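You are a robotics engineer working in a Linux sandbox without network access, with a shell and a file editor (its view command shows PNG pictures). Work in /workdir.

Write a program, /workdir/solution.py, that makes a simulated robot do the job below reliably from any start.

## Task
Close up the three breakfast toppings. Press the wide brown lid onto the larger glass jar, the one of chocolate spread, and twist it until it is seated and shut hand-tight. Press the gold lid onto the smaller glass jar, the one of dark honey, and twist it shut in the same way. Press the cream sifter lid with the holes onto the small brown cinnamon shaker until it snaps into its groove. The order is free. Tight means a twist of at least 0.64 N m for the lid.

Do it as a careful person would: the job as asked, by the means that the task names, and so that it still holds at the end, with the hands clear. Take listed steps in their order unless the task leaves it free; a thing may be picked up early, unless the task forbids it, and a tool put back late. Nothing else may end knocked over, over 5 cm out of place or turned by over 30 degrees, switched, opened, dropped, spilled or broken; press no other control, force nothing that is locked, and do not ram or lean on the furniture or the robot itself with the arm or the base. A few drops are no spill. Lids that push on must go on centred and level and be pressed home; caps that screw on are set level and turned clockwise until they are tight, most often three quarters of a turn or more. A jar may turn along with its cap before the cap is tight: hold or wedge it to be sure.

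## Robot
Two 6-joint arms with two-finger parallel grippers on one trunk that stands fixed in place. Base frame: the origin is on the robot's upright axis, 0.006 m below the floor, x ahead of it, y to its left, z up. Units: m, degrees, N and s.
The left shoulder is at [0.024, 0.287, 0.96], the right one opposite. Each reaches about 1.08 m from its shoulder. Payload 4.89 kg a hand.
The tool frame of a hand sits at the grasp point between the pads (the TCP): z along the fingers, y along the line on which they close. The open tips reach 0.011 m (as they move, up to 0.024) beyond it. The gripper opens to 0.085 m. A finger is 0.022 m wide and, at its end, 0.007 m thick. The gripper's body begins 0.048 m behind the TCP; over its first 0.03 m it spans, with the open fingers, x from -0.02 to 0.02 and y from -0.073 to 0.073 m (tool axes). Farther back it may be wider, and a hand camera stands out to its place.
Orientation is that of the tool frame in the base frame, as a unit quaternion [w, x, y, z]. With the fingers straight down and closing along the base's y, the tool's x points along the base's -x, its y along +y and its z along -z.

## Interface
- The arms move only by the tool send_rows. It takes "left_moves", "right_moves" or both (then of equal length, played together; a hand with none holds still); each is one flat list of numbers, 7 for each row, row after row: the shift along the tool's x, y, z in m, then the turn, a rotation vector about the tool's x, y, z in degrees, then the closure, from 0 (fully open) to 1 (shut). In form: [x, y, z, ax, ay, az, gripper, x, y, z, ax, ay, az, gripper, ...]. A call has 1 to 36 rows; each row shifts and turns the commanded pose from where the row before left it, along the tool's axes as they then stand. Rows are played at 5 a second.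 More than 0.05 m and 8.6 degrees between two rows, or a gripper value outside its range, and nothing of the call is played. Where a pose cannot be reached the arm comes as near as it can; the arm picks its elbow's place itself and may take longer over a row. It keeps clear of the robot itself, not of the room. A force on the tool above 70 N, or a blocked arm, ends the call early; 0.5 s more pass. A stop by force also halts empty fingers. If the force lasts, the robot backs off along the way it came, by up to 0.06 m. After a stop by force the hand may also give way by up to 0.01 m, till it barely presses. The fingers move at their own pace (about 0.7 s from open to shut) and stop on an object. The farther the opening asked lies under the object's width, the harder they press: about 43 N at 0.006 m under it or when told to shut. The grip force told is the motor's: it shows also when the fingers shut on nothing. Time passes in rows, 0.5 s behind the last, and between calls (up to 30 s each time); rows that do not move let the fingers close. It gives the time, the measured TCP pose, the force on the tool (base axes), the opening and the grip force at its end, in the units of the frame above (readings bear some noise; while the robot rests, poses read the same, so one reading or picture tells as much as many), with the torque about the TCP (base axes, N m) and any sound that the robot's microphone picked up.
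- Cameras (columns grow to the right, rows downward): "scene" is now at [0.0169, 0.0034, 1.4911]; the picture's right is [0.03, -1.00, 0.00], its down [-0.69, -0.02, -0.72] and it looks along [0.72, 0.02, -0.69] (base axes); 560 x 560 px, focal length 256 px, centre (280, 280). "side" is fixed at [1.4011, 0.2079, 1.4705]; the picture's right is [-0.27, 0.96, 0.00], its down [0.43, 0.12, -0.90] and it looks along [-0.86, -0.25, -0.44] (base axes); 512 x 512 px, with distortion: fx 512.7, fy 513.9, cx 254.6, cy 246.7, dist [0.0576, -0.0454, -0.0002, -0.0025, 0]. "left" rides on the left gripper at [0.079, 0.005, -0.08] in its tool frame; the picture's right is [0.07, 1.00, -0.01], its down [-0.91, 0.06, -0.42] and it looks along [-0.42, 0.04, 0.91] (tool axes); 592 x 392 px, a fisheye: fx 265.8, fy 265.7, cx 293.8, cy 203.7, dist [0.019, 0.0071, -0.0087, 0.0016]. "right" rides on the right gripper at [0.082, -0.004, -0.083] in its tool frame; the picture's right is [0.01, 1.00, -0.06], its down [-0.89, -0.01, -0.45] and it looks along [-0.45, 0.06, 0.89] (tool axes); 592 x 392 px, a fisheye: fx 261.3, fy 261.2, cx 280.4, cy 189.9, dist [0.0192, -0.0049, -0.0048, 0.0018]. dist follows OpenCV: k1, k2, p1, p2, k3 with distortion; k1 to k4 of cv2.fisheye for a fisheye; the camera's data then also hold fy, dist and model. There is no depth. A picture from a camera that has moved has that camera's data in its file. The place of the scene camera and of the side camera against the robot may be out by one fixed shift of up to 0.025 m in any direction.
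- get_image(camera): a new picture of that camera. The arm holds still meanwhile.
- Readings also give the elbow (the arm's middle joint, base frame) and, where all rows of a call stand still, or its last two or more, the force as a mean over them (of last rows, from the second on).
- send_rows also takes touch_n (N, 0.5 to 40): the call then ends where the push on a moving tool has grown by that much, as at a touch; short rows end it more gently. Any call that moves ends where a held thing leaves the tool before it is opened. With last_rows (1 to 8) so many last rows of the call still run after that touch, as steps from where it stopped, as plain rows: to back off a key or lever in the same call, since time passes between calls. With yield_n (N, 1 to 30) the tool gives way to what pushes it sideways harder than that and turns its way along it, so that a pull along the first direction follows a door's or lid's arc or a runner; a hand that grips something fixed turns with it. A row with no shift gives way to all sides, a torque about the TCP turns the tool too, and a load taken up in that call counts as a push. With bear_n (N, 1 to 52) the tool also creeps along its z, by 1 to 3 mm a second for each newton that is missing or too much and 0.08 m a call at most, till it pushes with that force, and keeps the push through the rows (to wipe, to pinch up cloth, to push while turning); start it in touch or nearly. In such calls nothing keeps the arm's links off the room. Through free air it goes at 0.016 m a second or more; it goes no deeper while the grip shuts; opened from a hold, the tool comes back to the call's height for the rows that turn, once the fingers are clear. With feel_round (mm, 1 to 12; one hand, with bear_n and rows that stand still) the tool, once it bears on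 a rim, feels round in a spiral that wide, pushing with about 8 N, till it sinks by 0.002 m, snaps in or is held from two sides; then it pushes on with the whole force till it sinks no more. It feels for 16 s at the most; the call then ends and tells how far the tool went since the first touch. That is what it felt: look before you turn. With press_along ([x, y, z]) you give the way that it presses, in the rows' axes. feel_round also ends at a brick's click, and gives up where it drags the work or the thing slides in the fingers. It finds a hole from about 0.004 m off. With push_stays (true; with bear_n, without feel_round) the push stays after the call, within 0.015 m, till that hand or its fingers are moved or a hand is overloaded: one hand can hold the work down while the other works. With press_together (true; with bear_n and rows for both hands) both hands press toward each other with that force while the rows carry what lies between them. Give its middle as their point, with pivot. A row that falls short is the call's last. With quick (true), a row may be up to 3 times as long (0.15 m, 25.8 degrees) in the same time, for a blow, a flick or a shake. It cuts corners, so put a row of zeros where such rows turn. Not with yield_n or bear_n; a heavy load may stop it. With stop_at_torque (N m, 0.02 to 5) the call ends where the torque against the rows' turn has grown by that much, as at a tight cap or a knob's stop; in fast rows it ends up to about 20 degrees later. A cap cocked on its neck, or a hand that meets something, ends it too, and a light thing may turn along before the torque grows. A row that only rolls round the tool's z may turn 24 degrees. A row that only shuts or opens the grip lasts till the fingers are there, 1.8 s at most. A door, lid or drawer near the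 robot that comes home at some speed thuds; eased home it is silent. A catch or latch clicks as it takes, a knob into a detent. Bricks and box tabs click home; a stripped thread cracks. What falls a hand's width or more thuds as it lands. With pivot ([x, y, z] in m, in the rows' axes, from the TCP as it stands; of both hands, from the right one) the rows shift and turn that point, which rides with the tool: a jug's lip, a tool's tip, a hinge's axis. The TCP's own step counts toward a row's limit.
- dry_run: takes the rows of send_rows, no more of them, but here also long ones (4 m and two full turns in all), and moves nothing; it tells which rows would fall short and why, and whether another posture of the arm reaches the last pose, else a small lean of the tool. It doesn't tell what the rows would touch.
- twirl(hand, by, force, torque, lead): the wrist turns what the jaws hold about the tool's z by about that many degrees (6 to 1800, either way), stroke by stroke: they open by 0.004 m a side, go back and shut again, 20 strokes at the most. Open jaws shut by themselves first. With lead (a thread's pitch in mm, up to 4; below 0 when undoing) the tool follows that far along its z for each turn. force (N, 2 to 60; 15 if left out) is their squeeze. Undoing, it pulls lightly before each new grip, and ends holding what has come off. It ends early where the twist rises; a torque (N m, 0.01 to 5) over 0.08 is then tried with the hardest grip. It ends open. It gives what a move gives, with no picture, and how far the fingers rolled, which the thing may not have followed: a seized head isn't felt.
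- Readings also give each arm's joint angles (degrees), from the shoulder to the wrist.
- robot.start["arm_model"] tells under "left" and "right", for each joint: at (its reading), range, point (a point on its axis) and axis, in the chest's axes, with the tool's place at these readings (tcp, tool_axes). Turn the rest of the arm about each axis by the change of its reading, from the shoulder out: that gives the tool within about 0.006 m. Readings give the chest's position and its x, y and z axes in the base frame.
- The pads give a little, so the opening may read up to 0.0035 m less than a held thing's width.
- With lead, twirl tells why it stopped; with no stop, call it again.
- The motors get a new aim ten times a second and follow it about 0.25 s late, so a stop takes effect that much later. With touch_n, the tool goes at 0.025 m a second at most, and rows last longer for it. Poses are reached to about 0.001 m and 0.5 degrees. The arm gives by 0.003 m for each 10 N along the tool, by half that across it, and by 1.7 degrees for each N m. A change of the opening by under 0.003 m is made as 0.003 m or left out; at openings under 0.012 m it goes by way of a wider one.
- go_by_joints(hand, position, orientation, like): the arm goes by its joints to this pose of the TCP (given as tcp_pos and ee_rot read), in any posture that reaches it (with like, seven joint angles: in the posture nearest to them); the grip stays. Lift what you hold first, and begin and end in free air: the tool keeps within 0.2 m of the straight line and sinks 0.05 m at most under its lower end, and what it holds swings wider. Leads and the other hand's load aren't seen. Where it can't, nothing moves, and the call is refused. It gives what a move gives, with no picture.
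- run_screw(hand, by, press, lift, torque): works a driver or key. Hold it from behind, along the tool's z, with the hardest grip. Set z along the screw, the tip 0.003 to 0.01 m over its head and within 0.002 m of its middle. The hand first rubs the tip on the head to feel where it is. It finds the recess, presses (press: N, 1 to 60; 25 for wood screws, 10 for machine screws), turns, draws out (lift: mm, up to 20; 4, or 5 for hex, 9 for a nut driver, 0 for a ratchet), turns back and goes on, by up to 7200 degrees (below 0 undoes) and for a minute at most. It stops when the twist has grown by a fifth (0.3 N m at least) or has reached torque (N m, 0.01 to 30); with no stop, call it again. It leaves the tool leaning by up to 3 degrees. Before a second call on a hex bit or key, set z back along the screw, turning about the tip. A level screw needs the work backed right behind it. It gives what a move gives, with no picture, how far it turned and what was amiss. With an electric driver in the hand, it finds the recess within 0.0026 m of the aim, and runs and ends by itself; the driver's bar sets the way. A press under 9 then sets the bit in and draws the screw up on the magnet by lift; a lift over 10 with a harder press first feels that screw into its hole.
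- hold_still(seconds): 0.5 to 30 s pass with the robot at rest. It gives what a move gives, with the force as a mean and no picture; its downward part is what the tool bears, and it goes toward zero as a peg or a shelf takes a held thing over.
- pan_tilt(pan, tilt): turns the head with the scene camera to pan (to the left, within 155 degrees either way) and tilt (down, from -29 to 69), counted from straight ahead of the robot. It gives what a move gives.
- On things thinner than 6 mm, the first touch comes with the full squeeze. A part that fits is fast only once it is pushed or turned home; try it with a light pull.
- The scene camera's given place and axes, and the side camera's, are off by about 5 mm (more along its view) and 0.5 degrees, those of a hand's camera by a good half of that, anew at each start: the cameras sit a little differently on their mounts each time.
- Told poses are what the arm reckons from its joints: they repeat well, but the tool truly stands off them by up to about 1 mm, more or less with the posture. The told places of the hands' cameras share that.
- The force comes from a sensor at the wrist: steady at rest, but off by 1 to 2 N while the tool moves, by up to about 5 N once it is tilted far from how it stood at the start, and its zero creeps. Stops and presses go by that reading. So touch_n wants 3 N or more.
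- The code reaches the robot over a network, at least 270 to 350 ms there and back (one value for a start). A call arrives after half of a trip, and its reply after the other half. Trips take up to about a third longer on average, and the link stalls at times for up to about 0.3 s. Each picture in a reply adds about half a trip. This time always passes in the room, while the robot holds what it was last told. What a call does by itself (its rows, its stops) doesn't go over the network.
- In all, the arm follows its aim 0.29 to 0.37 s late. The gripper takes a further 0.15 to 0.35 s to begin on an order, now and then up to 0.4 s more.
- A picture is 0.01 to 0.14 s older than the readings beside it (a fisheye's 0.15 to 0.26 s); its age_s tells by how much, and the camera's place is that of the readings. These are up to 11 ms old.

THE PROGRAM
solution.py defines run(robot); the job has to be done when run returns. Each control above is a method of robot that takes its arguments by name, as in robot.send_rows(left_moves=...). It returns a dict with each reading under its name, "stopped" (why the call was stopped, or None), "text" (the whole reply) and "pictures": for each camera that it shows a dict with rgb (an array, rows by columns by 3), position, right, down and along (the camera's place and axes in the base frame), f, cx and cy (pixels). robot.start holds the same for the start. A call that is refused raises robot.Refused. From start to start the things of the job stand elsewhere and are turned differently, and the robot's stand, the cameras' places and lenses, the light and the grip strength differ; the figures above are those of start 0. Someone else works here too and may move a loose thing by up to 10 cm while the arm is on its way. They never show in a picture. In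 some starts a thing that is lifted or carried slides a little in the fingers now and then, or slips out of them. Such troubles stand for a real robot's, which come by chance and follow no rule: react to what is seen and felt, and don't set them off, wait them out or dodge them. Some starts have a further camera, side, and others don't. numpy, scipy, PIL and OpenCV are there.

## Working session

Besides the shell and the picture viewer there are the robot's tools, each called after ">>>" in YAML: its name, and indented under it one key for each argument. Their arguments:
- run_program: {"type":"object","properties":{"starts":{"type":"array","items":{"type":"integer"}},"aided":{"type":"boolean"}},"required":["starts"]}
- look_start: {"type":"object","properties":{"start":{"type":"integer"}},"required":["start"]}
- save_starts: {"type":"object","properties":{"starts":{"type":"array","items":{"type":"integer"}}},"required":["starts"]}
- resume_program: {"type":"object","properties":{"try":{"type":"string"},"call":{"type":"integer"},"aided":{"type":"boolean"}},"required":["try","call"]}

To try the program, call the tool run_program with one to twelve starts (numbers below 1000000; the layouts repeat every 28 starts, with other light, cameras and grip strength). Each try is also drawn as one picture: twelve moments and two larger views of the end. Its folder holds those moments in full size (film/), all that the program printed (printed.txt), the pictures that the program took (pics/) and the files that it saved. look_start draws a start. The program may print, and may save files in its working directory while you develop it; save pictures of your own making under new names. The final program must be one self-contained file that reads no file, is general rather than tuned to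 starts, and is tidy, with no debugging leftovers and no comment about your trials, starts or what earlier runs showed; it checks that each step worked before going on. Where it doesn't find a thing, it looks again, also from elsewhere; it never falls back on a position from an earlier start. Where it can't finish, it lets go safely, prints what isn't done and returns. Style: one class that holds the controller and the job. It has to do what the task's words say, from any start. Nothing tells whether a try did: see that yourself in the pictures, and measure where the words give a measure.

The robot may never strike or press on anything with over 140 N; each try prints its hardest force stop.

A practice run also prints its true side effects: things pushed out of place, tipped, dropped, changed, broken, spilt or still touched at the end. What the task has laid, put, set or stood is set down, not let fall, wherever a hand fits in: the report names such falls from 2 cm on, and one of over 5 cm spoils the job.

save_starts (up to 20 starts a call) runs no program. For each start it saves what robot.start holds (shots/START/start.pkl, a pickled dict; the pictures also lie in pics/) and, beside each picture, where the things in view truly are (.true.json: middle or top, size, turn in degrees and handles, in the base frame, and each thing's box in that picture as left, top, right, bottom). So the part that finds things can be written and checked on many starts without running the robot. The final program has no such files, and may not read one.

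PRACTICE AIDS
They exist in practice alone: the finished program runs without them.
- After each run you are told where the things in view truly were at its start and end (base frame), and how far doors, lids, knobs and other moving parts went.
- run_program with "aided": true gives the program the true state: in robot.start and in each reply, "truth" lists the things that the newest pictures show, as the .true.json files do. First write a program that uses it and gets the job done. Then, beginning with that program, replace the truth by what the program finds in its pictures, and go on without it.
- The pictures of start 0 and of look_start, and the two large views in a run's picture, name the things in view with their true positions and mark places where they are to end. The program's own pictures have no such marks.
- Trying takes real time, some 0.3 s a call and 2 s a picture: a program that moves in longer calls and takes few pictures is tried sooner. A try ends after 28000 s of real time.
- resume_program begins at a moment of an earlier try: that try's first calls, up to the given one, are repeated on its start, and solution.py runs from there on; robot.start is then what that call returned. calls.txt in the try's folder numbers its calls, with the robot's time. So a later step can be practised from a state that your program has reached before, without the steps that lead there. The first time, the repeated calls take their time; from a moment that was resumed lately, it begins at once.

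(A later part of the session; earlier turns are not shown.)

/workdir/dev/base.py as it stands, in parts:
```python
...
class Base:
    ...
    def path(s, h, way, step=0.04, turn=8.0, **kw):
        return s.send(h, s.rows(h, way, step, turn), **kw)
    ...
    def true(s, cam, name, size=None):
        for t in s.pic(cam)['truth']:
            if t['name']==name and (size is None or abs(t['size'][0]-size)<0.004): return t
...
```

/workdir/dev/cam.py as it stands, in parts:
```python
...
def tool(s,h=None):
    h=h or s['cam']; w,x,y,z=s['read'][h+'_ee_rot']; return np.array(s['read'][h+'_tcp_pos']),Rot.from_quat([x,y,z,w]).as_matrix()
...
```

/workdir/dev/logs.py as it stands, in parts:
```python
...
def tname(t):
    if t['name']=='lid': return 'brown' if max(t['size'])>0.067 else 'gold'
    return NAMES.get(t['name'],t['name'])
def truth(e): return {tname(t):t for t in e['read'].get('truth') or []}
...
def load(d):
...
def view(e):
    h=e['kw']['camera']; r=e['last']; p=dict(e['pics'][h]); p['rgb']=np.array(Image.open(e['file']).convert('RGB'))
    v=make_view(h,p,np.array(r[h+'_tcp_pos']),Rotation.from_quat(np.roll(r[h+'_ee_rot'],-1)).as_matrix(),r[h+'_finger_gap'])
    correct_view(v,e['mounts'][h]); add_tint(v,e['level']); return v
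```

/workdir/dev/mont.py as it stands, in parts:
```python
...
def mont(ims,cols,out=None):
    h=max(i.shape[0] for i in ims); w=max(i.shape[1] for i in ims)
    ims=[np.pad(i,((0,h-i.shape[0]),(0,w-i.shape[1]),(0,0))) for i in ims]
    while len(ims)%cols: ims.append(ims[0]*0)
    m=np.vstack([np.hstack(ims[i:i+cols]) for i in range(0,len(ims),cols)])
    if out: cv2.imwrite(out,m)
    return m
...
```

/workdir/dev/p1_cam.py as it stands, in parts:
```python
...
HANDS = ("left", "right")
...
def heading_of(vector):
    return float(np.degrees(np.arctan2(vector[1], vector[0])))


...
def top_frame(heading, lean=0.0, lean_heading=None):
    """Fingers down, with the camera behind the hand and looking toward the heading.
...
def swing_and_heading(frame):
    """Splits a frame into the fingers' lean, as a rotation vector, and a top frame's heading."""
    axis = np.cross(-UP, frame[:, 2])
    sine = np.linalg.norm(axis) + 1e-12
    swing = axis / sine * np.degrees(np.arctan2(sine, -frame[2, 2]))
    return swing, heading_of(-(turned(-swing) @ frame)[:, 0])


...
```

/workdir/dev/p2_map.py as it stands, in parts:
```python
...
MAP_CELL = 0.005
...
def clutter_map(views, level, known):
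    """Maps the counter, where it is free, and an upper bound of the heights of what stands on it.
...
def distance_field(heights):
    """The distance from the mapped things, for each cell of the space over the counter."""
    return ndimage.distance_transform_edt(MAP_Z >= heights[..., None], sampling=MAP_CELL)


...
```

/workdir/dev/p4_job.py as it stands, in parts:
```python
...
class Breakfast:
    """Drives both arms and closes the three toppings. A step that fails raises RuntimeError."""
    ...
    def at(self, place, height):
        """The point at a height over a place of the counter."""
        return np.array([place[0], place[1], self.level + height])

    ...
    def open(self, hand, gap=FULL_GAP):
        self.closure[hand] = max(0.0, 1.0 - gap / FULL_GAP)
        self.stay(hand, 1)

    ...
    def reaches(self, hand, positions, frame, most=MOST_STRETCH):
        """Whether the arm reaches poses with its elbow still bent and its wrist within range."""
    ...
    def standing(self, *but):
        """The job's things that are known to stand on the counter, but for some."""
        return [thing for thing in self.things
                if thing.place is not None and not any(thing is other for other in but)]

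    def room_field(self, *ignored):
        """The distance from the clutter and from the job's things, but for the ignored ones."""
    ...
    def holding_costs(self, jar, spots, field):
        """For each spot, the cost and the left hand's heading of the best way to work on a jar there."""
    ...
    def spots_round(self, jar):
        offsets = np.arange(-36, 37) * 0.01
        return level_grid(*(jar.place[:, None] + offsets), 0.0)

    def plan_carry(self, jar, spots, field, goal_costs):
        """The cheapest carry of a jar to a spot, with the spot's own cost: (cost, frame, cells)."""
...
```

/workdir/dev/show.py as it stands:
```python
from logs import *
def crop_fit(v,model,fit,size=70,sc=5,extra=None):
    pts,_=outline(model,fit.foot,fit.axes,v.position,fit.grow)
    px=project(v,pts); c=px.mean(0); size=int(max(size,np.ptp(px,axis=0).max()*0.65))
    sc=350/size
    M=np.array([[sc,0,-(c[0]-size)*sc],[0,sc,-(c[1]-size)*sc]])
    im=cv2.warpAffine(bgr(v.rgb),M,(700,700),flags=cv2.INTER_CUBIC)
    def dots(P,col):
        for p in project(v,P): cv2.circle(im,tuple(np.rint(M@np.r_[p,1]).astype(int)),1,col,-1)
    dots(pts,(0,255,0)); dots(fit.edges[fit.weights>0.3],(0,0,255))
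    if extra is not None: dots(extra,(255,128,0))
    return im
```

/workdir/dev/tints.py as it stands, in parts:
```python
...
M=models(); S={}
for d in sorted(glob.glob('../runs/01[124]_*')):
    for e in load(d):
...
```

View /tmp/a.png

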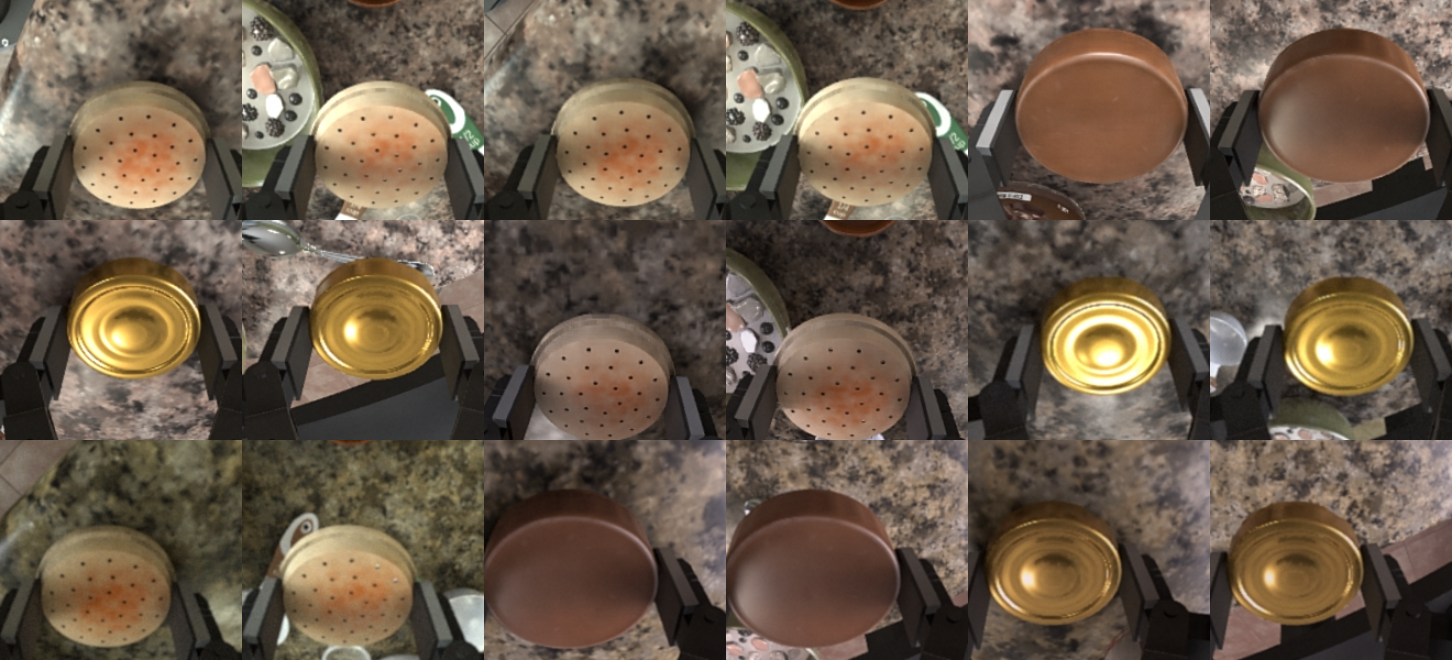

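```bash
cd /workdir/dev && cat > state.py <<'E'
from show import *
KEY=dict(zip(('sifter lid','brown lid','gold lid','cinnamon shaker','chocolate-spread jar','honey jar'),('sifter','brown','gold','shaker','choc','honey')))
def job_of(d,fresh=False):
    L=load(d); J=Breakfast(SimpleNamespace(start=L[0]['read'])); G=[e for e in L if e['name']=='get_image']
    S=[e for e in G if 'survey' in e['where']]; after=[e for e in G if 'survey' not in e['where']][0]
    J.level,J.mounts=after['level'],after['mounts']
    for t in J.things: t.place=after['places'][t.name]
    if fresh or not os.path.exists(d+'/map.pkl'):
        for e in S: e['level'],e['mounts']=J.level,J.mounts
        V=[view(e) for e in S]
        pickle.dump((clutter_map(V,J.level,[(t.place,t.radius) for t in J.standing()]),{v.camera:v.tool.T@(v.position-v.tcp) for v in V}),open(d+'/map.pkl','wb'))
    (J.counter,J.free,J.heights),J.eyes=pickle.load(open(d+'/map.pkl','rb')); J.clutter=distance_field(J.heights)
    J.T={}
    for e in L[:S[-1]['i']]: J.T.update(truth(e))
    return J
def sideways(J): J.left_is_sideways,J.middle_heading['left']=True,135.
def pix(p,sc=2): return (int((0.65-p[1])/MAP_CELL*sc),int((1.1-p[0])/MAP_CELL*sc))
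def draw(J,sc=2):
    im=np.zeros(J.free.shape+(3,),'u1'); im[J.free]=(90,90,90); h=J.heights
    im[h>0]=cv2.applyColorMap((h/0.16*255).astype('u1'),cv2.COLORMAP_JET)[h>0]
    im=cv2.resize(im[::-1,::-1],None,fx=sc,fy=sc,interpolation=cv2.INTER_NEAREST)
    for t in J.standing(): cv2.circle(im,pix(t.place,sc),int(t.radius/MAP_CELL*sc),(255,255,255),1)
    for n,t in J.T.items():
        if n not in KEY.values() and 'size' in t and max(t['size'])<.2: cv2.circle(im,pix(t['centre'],sc),int(min(t['size'][:2])/2/MAP_CELL*sc),(255,0,255),1)
    return im
E
cat > t20.py <<'E'
from state import *
ims=[]
for d in sorted(glob.glob('../runs/01[124]_*')):
    if d.endswith('012_start33'): continue
    J=job_of(d); sideways(J); im=draw(J); out=[]
    for jar,col in zip(J.jars,((0,255,0),(0,255,255))):
        spots=J.spots_round(jar); costs,hs=J.holding_costs(jar,spots,J.room_field(jar,jar.lid))
        for p in spots[np.isfinite(costs)]: cv2.circle(im,pix(p+(0.004 if col[2] else 0)),0,col,-1)
        if np.isfinite(costs[36,36]): out.append('stay')
        else:
            c,fr,cells=J.plan_carry(jar,spots,J.room_field(jar),2*ndimage.maximum_filter(costs,3))
            out.append(None if fr is None else (round(float(c),2),round(swing_and_heading(fr)[1]),round(np.linalg.norm(swing_and_heading(fr)[0]))))
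            if fr is not None: cv2.polylines(im,[np.array([pix(spots[k]) for k in cells])],False,col,1)
        jar.lid.place=None
    print(d[-11:],out); cv2.putText(im,d[-7:],(5,15),0,.5,(255,255,255)); ims.append(im)
mont(ims,3,'/tmp/a.png')
E
python t20.py
```

```text
011_start28 [(0.17, 160, 35), (0.18, 160, 35)]
011_start31 ['stay', 'stay']
011_start33 ['stay', (0.54, 160, 35)]
011_start35 ['stay', None]
011_start37 ['stay', (0.59, 145, 45)]
011_start40 [(0.07, 160, 35), (0.31, 175, 45)]
012_start30 ['stay', (0.46, 125, 35)]
/014_start0 [(0.18, 160, 35), (0.16, 160, 35)]
/014_start1 ['stay', None]
/014_start4 ['stay', (0.44, 125, 35)]
/014_start6 [(0.13, 160, 35), (0.34, 175, 35)]
```

View /tmp/a.png

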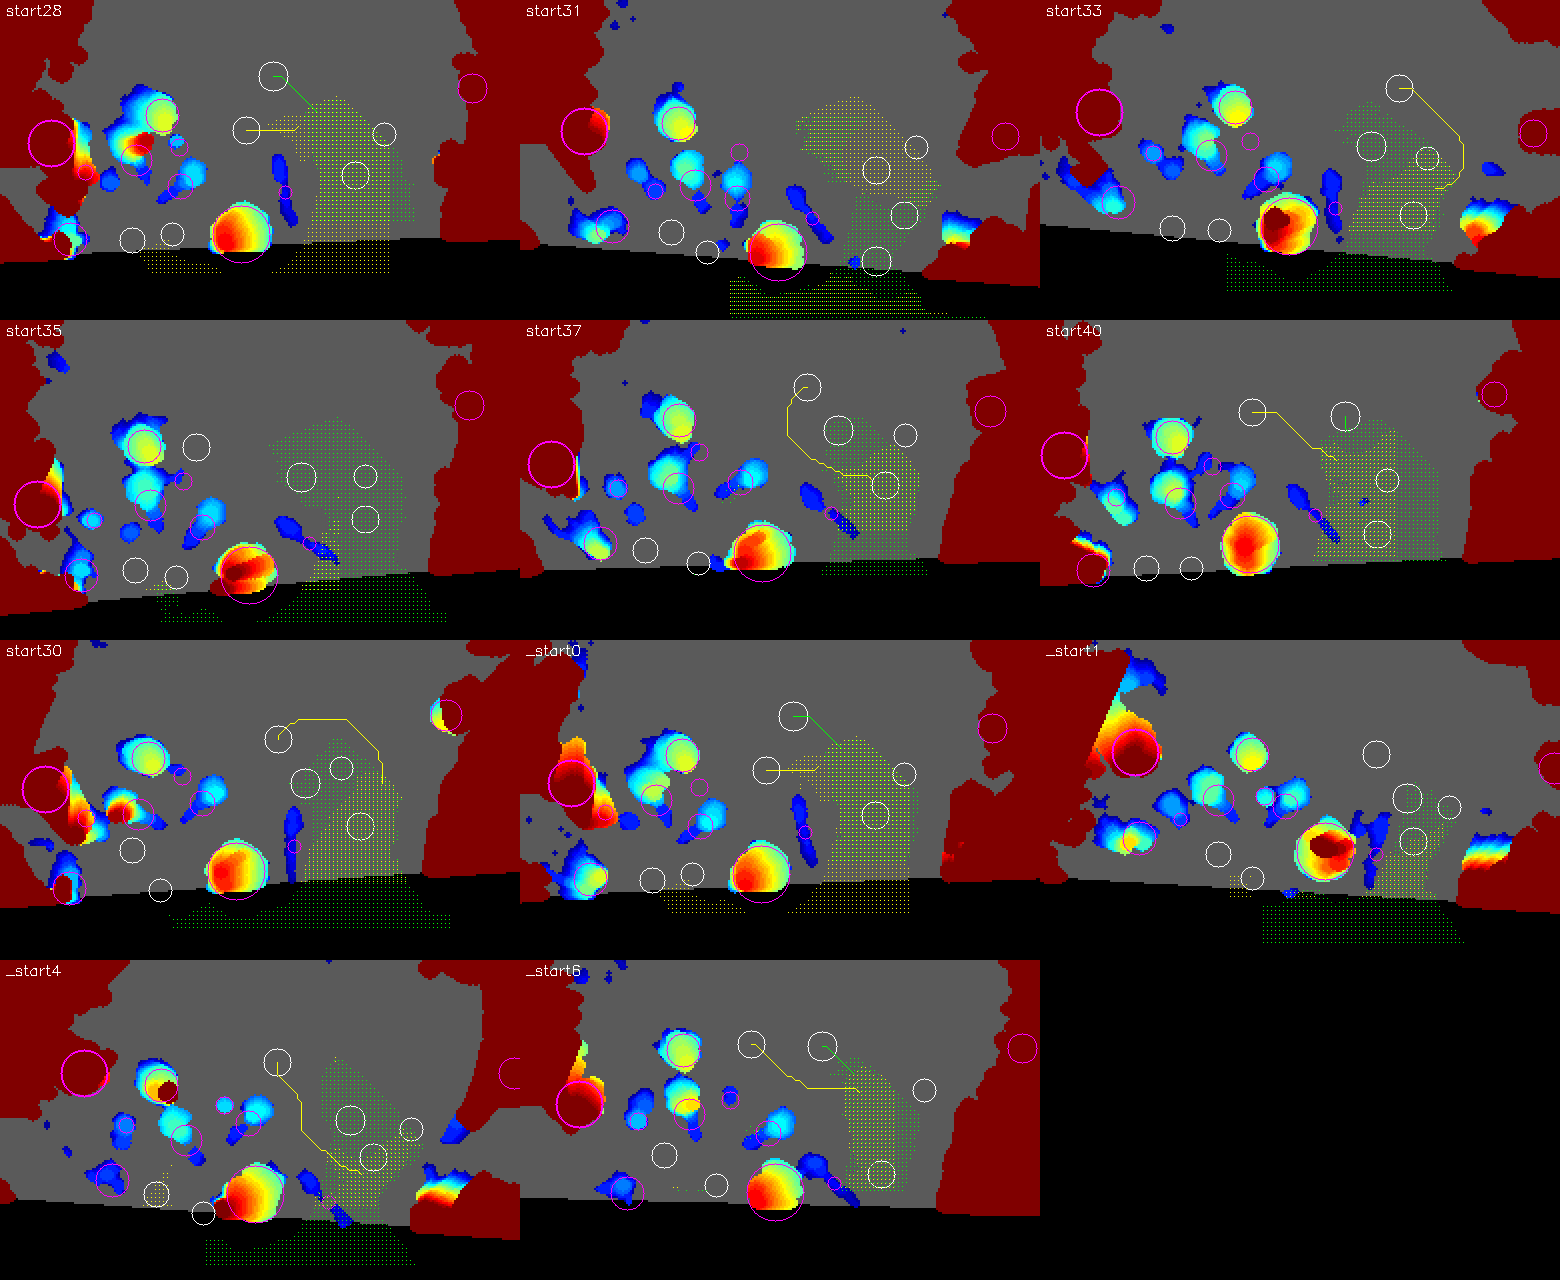

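```bash
cd /workdir/dev && cat > lay.py <<'E'
from state import *
def layouts():
    out={}
    for s in range(20):
        T={}
        for f in glob.glob(f'../shots/{s}/pics/*.true.json')+glob.glob(f'../shots/{s}/*.true.json'):
            j=json.load(open(f)); j=j if isinstance(j,list) else next(v for v in j.values() if isinstance(v,list))
            for t in j: T[tname(t)]=t
        out[s]=T
    return out
if __name__=='__main__':
  J=job_of('../runs/014_start1')
  for s,T in layouts().items():
    o=f'{s:2d}'
    for n in ('choc','honey'):
        p=J.at(T[n]['centre'],0.16)
        def best(leans,hs): return min((m for m in np.arange(.5,.9,.005) if any(J.reaches('right',p,top_frame(h,l),m) for l in leans for h in hs)),default=9)
        o+=f" {n} {p[:2].round(2)} {best((35,45),(160,175)):.3f} {best((55,),(175,187)):.3f}"
    a,b=np.array(T['shaker']['centre']),np.array(T.get('sifter',T['shaker'])['centre'])
    print(o,'| sh->si %.3f %.0f'%(np.linalg.norm((b-a)[:2]),heading_of(b-a)),*[np.round(T[n]['centre'][:2],2) for n in('brown','gold') if n in T])
E
python lay.py
```

```text
 0 choc [ 0.91 -0.03] 0.740 0.700 honey [0.77 0.04] 0.670 0.625 | sh->si 0.098 99
 1 choc [ 0.7  -0.27] 0.500 9.000 honey [ 0.82 -0.19] 0.590 0.565 | sh->si 0.107 54 [ 0.6  -0.29] [ 0.68 -0.37]
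 2 choc [ 0.74 -0.11] 0.560 0.535 honey [ 0.85 -0.05] 0.685 0.645 | sh->si 0.000 0 [ 0.63 -0.25]
 3 choc [ 0.44 -0.24] 0.500 0.500 honey [ 0.67 -0.24] 0.500 0.500 | sh->si 0.098 60 [ 0.56 -0.31] [ 0.73 -0.34]
 4 choc [ 0.7  -0.22] 0.500 0.500 honey [ 0.84 -0.04] 0.680 0.640 | sh->si 0.128 67 [ 0.61 -0.28] [ 0.68 -0.38]
 5 choc [ 0.74 -0.18] 0.525 0.500 honey [ 0.88 -0.25] 0.650 0.605 | sh->si 0.116 86 [ 0.56 -0.28] [ 0.7  -0.32]
 6 choc [ 0.88 -0.11] 0.685 0.660 honey [0.89 0.07] 0.775 0.735 | sh->si 0.147 58 [ 0.56 -0.25] [ 0.77 -0.36]
 7 choc [ 0.71 -0.1 ] 0.540 0.500 honey [0.78 0.16] 0.760 0.715 | sh->si 0.098 81 [ 0.6  -0.26] [ 0.71 -0.26]
 8 choc [ 0.8  -0.04] 0.650 0.605 honey [0.76 0.08] 0.685 0.645 | sh->si 0.124 103 [ 0.52 -0.15]
 9 choc [ 0.82 -0.15] 0.615 0.590 honey [ 0.93 -0.07] 0.740 0.720 | sh->si 0.134 76
10 choc [ 0.79 -0.08] 0.620 0.580 honey [0.89 0.04] 0.760 0.720 | sh->si 0.166 58
11 choc [0.85 0.05] 0.740 0.700 honey [ 0.8  -0.05] 0.640 0.600 | sh->si 0.117 62 [ 0.66 -0.2 ]
12 choc [ 0.86 -0.11] 0.660 0.635 honey [0.87 0.12] 0.790 0.750 | sh->si 0.110 87 [ 0.57 -0.19] [ 0.7  -0.22]
13 choc [ 0.84 -0.1 ] 0.650 0.630 honey [0.89 0.12] 0.805 0.765 | sh->si 0.146 94 [ 0.66 -0.27]
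14 choc [ 0.76 -0.18] 0.545 0.515 honey [0.85 0.01] 0.715 0.675 | sh->si 0.093 69 [ 0.56 -0.31] [ 0.77 -0.32]
15 choc [ 0.8  -0.14] 0.600 0.575 honey [0.91 0.01] 0.765 0.725 | sh->si 0.108 64 [ 0.52 -0.29] [ 0.72 -0.26]
16 choc [ 0.69 -0.23] 0.500 0.500 honey [ 0.81 -0.13] 0.615 0.590 | sh->si 0.119 63 [ 0.5  -0.26]
17 choc [0.76 0.03] 0.655 0.610 honey [ 0.88 -0.08] 0.695 0.675 | sh->si 0.148 81 [ 0.63 -0.24] [ 0.77 -0.28]
18 choc [ 0.82 -0.18] 0.605 0.580 honey [ 0.73 -0.32] 0.500 9.000 | sh->si 0.115 20 [ 0.5 -0.3] [ 0.62 -0.42]
19 choc [ 0.68 -0.13] 0.505 0.500 honey [ 0.8 -0.2] 0.575 0.545 | sh->si 0.137 54 [ 0.56 -0.36] [ 0.65 -0.35]
```

```bash
cd /workdir/dev && python - <<'E'
from state import *
J=job_of('../runs/014_start6')
for d in sorted(glob.glob('../runs/01[124]_*')):
    L=load(d)
    for e in L:
        for h in HANDS:
            if h+'_moves' in e['kw'] and e['read'][h+'_joint angles'][3]<27:
                r=e['read']; R=Rotation.from_quat(np.roll(r[h+'_ee_rot'],-1)).as_matrix(); p=np.array(r[h+'_tcp_pos'])
                J.left_is_sideways=r['left_joint angles'][5]<0
                print(d[-7:],e['i'],h,e['where'][-1],p,r[h+'_joint angles'],min((m for m in np.arange(.5,.9,.002) if J.reaches(h,p,R,m)),default=np.float64(9)).round(3))
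E
```

```text
_start4 151 right move [ 0.844  -0.0441  1.0707] [25.8, 58.6, 0.0, 20.2, 85.4, 124.4, -101.1] 0.806
_start4 153 right move [ 0.8433 -0.0436  1.042 ] [25.9, 57.9, 0.0, 25.7, 89.4, 124.6, -101.0] 0.798
_start4 229 right move [ 0.84   -0.0393  1.071 ] [26.2, 58.4, 0.0, 20.4, 85.1, 124.4, -101.1] 0.806
_start4 231 right stay [ 0.84   -0.0393  1.0709] [26.2, 58.5, 0.0, 20.4, 85.1, 124.4, -101.1] 0.806
_start6 72 right move [0.8871 0.0716 1.068 ] [27.2, 59.8, 0.0, 24.0, 114.4, 108.0, -152.7] 0.8
_start6 146 right move [0.8856 0.0725 1.0241] [29.1, 66.9, 0.0, 15.2, 106.7, 115.7, -136.4] 0.812
_start6 148 right feel [0.8855 0.0722 1.0174] [29.1, 66.3, 0.0, 17.4, 108.3, 115.7, -136.4] 0.81
_start6 149 right stay [0.8855 0.0721 1.0175] [29.1, 66.3, 0.0, 17.3, 108.2, 115.7, -136.4] 0.81
_start6 150 right move [0.8842 0.0715 1.0551] [29.1, 71.3, 0.0, 1.6, 97.6, 115.7, -136.5] 0.818
_start6 151 right stay [0.8842 0.0715 1.0552] [29.1, 71.3, 0.0, 1.6, 97.7, 115.7, -136.5] 0.818
_start6 152 right move [0.883  0.0703 1.0617] [29.0, 71.1, 0.0, 1.1, 97.1, 115.7, -136.5] 0.818
_start6 155 right move [0.8824 0.0701 1.0676] [29.0, 70.7, 0.0, 1.1, 97.0, 115.6, -136.7] 0.818
```

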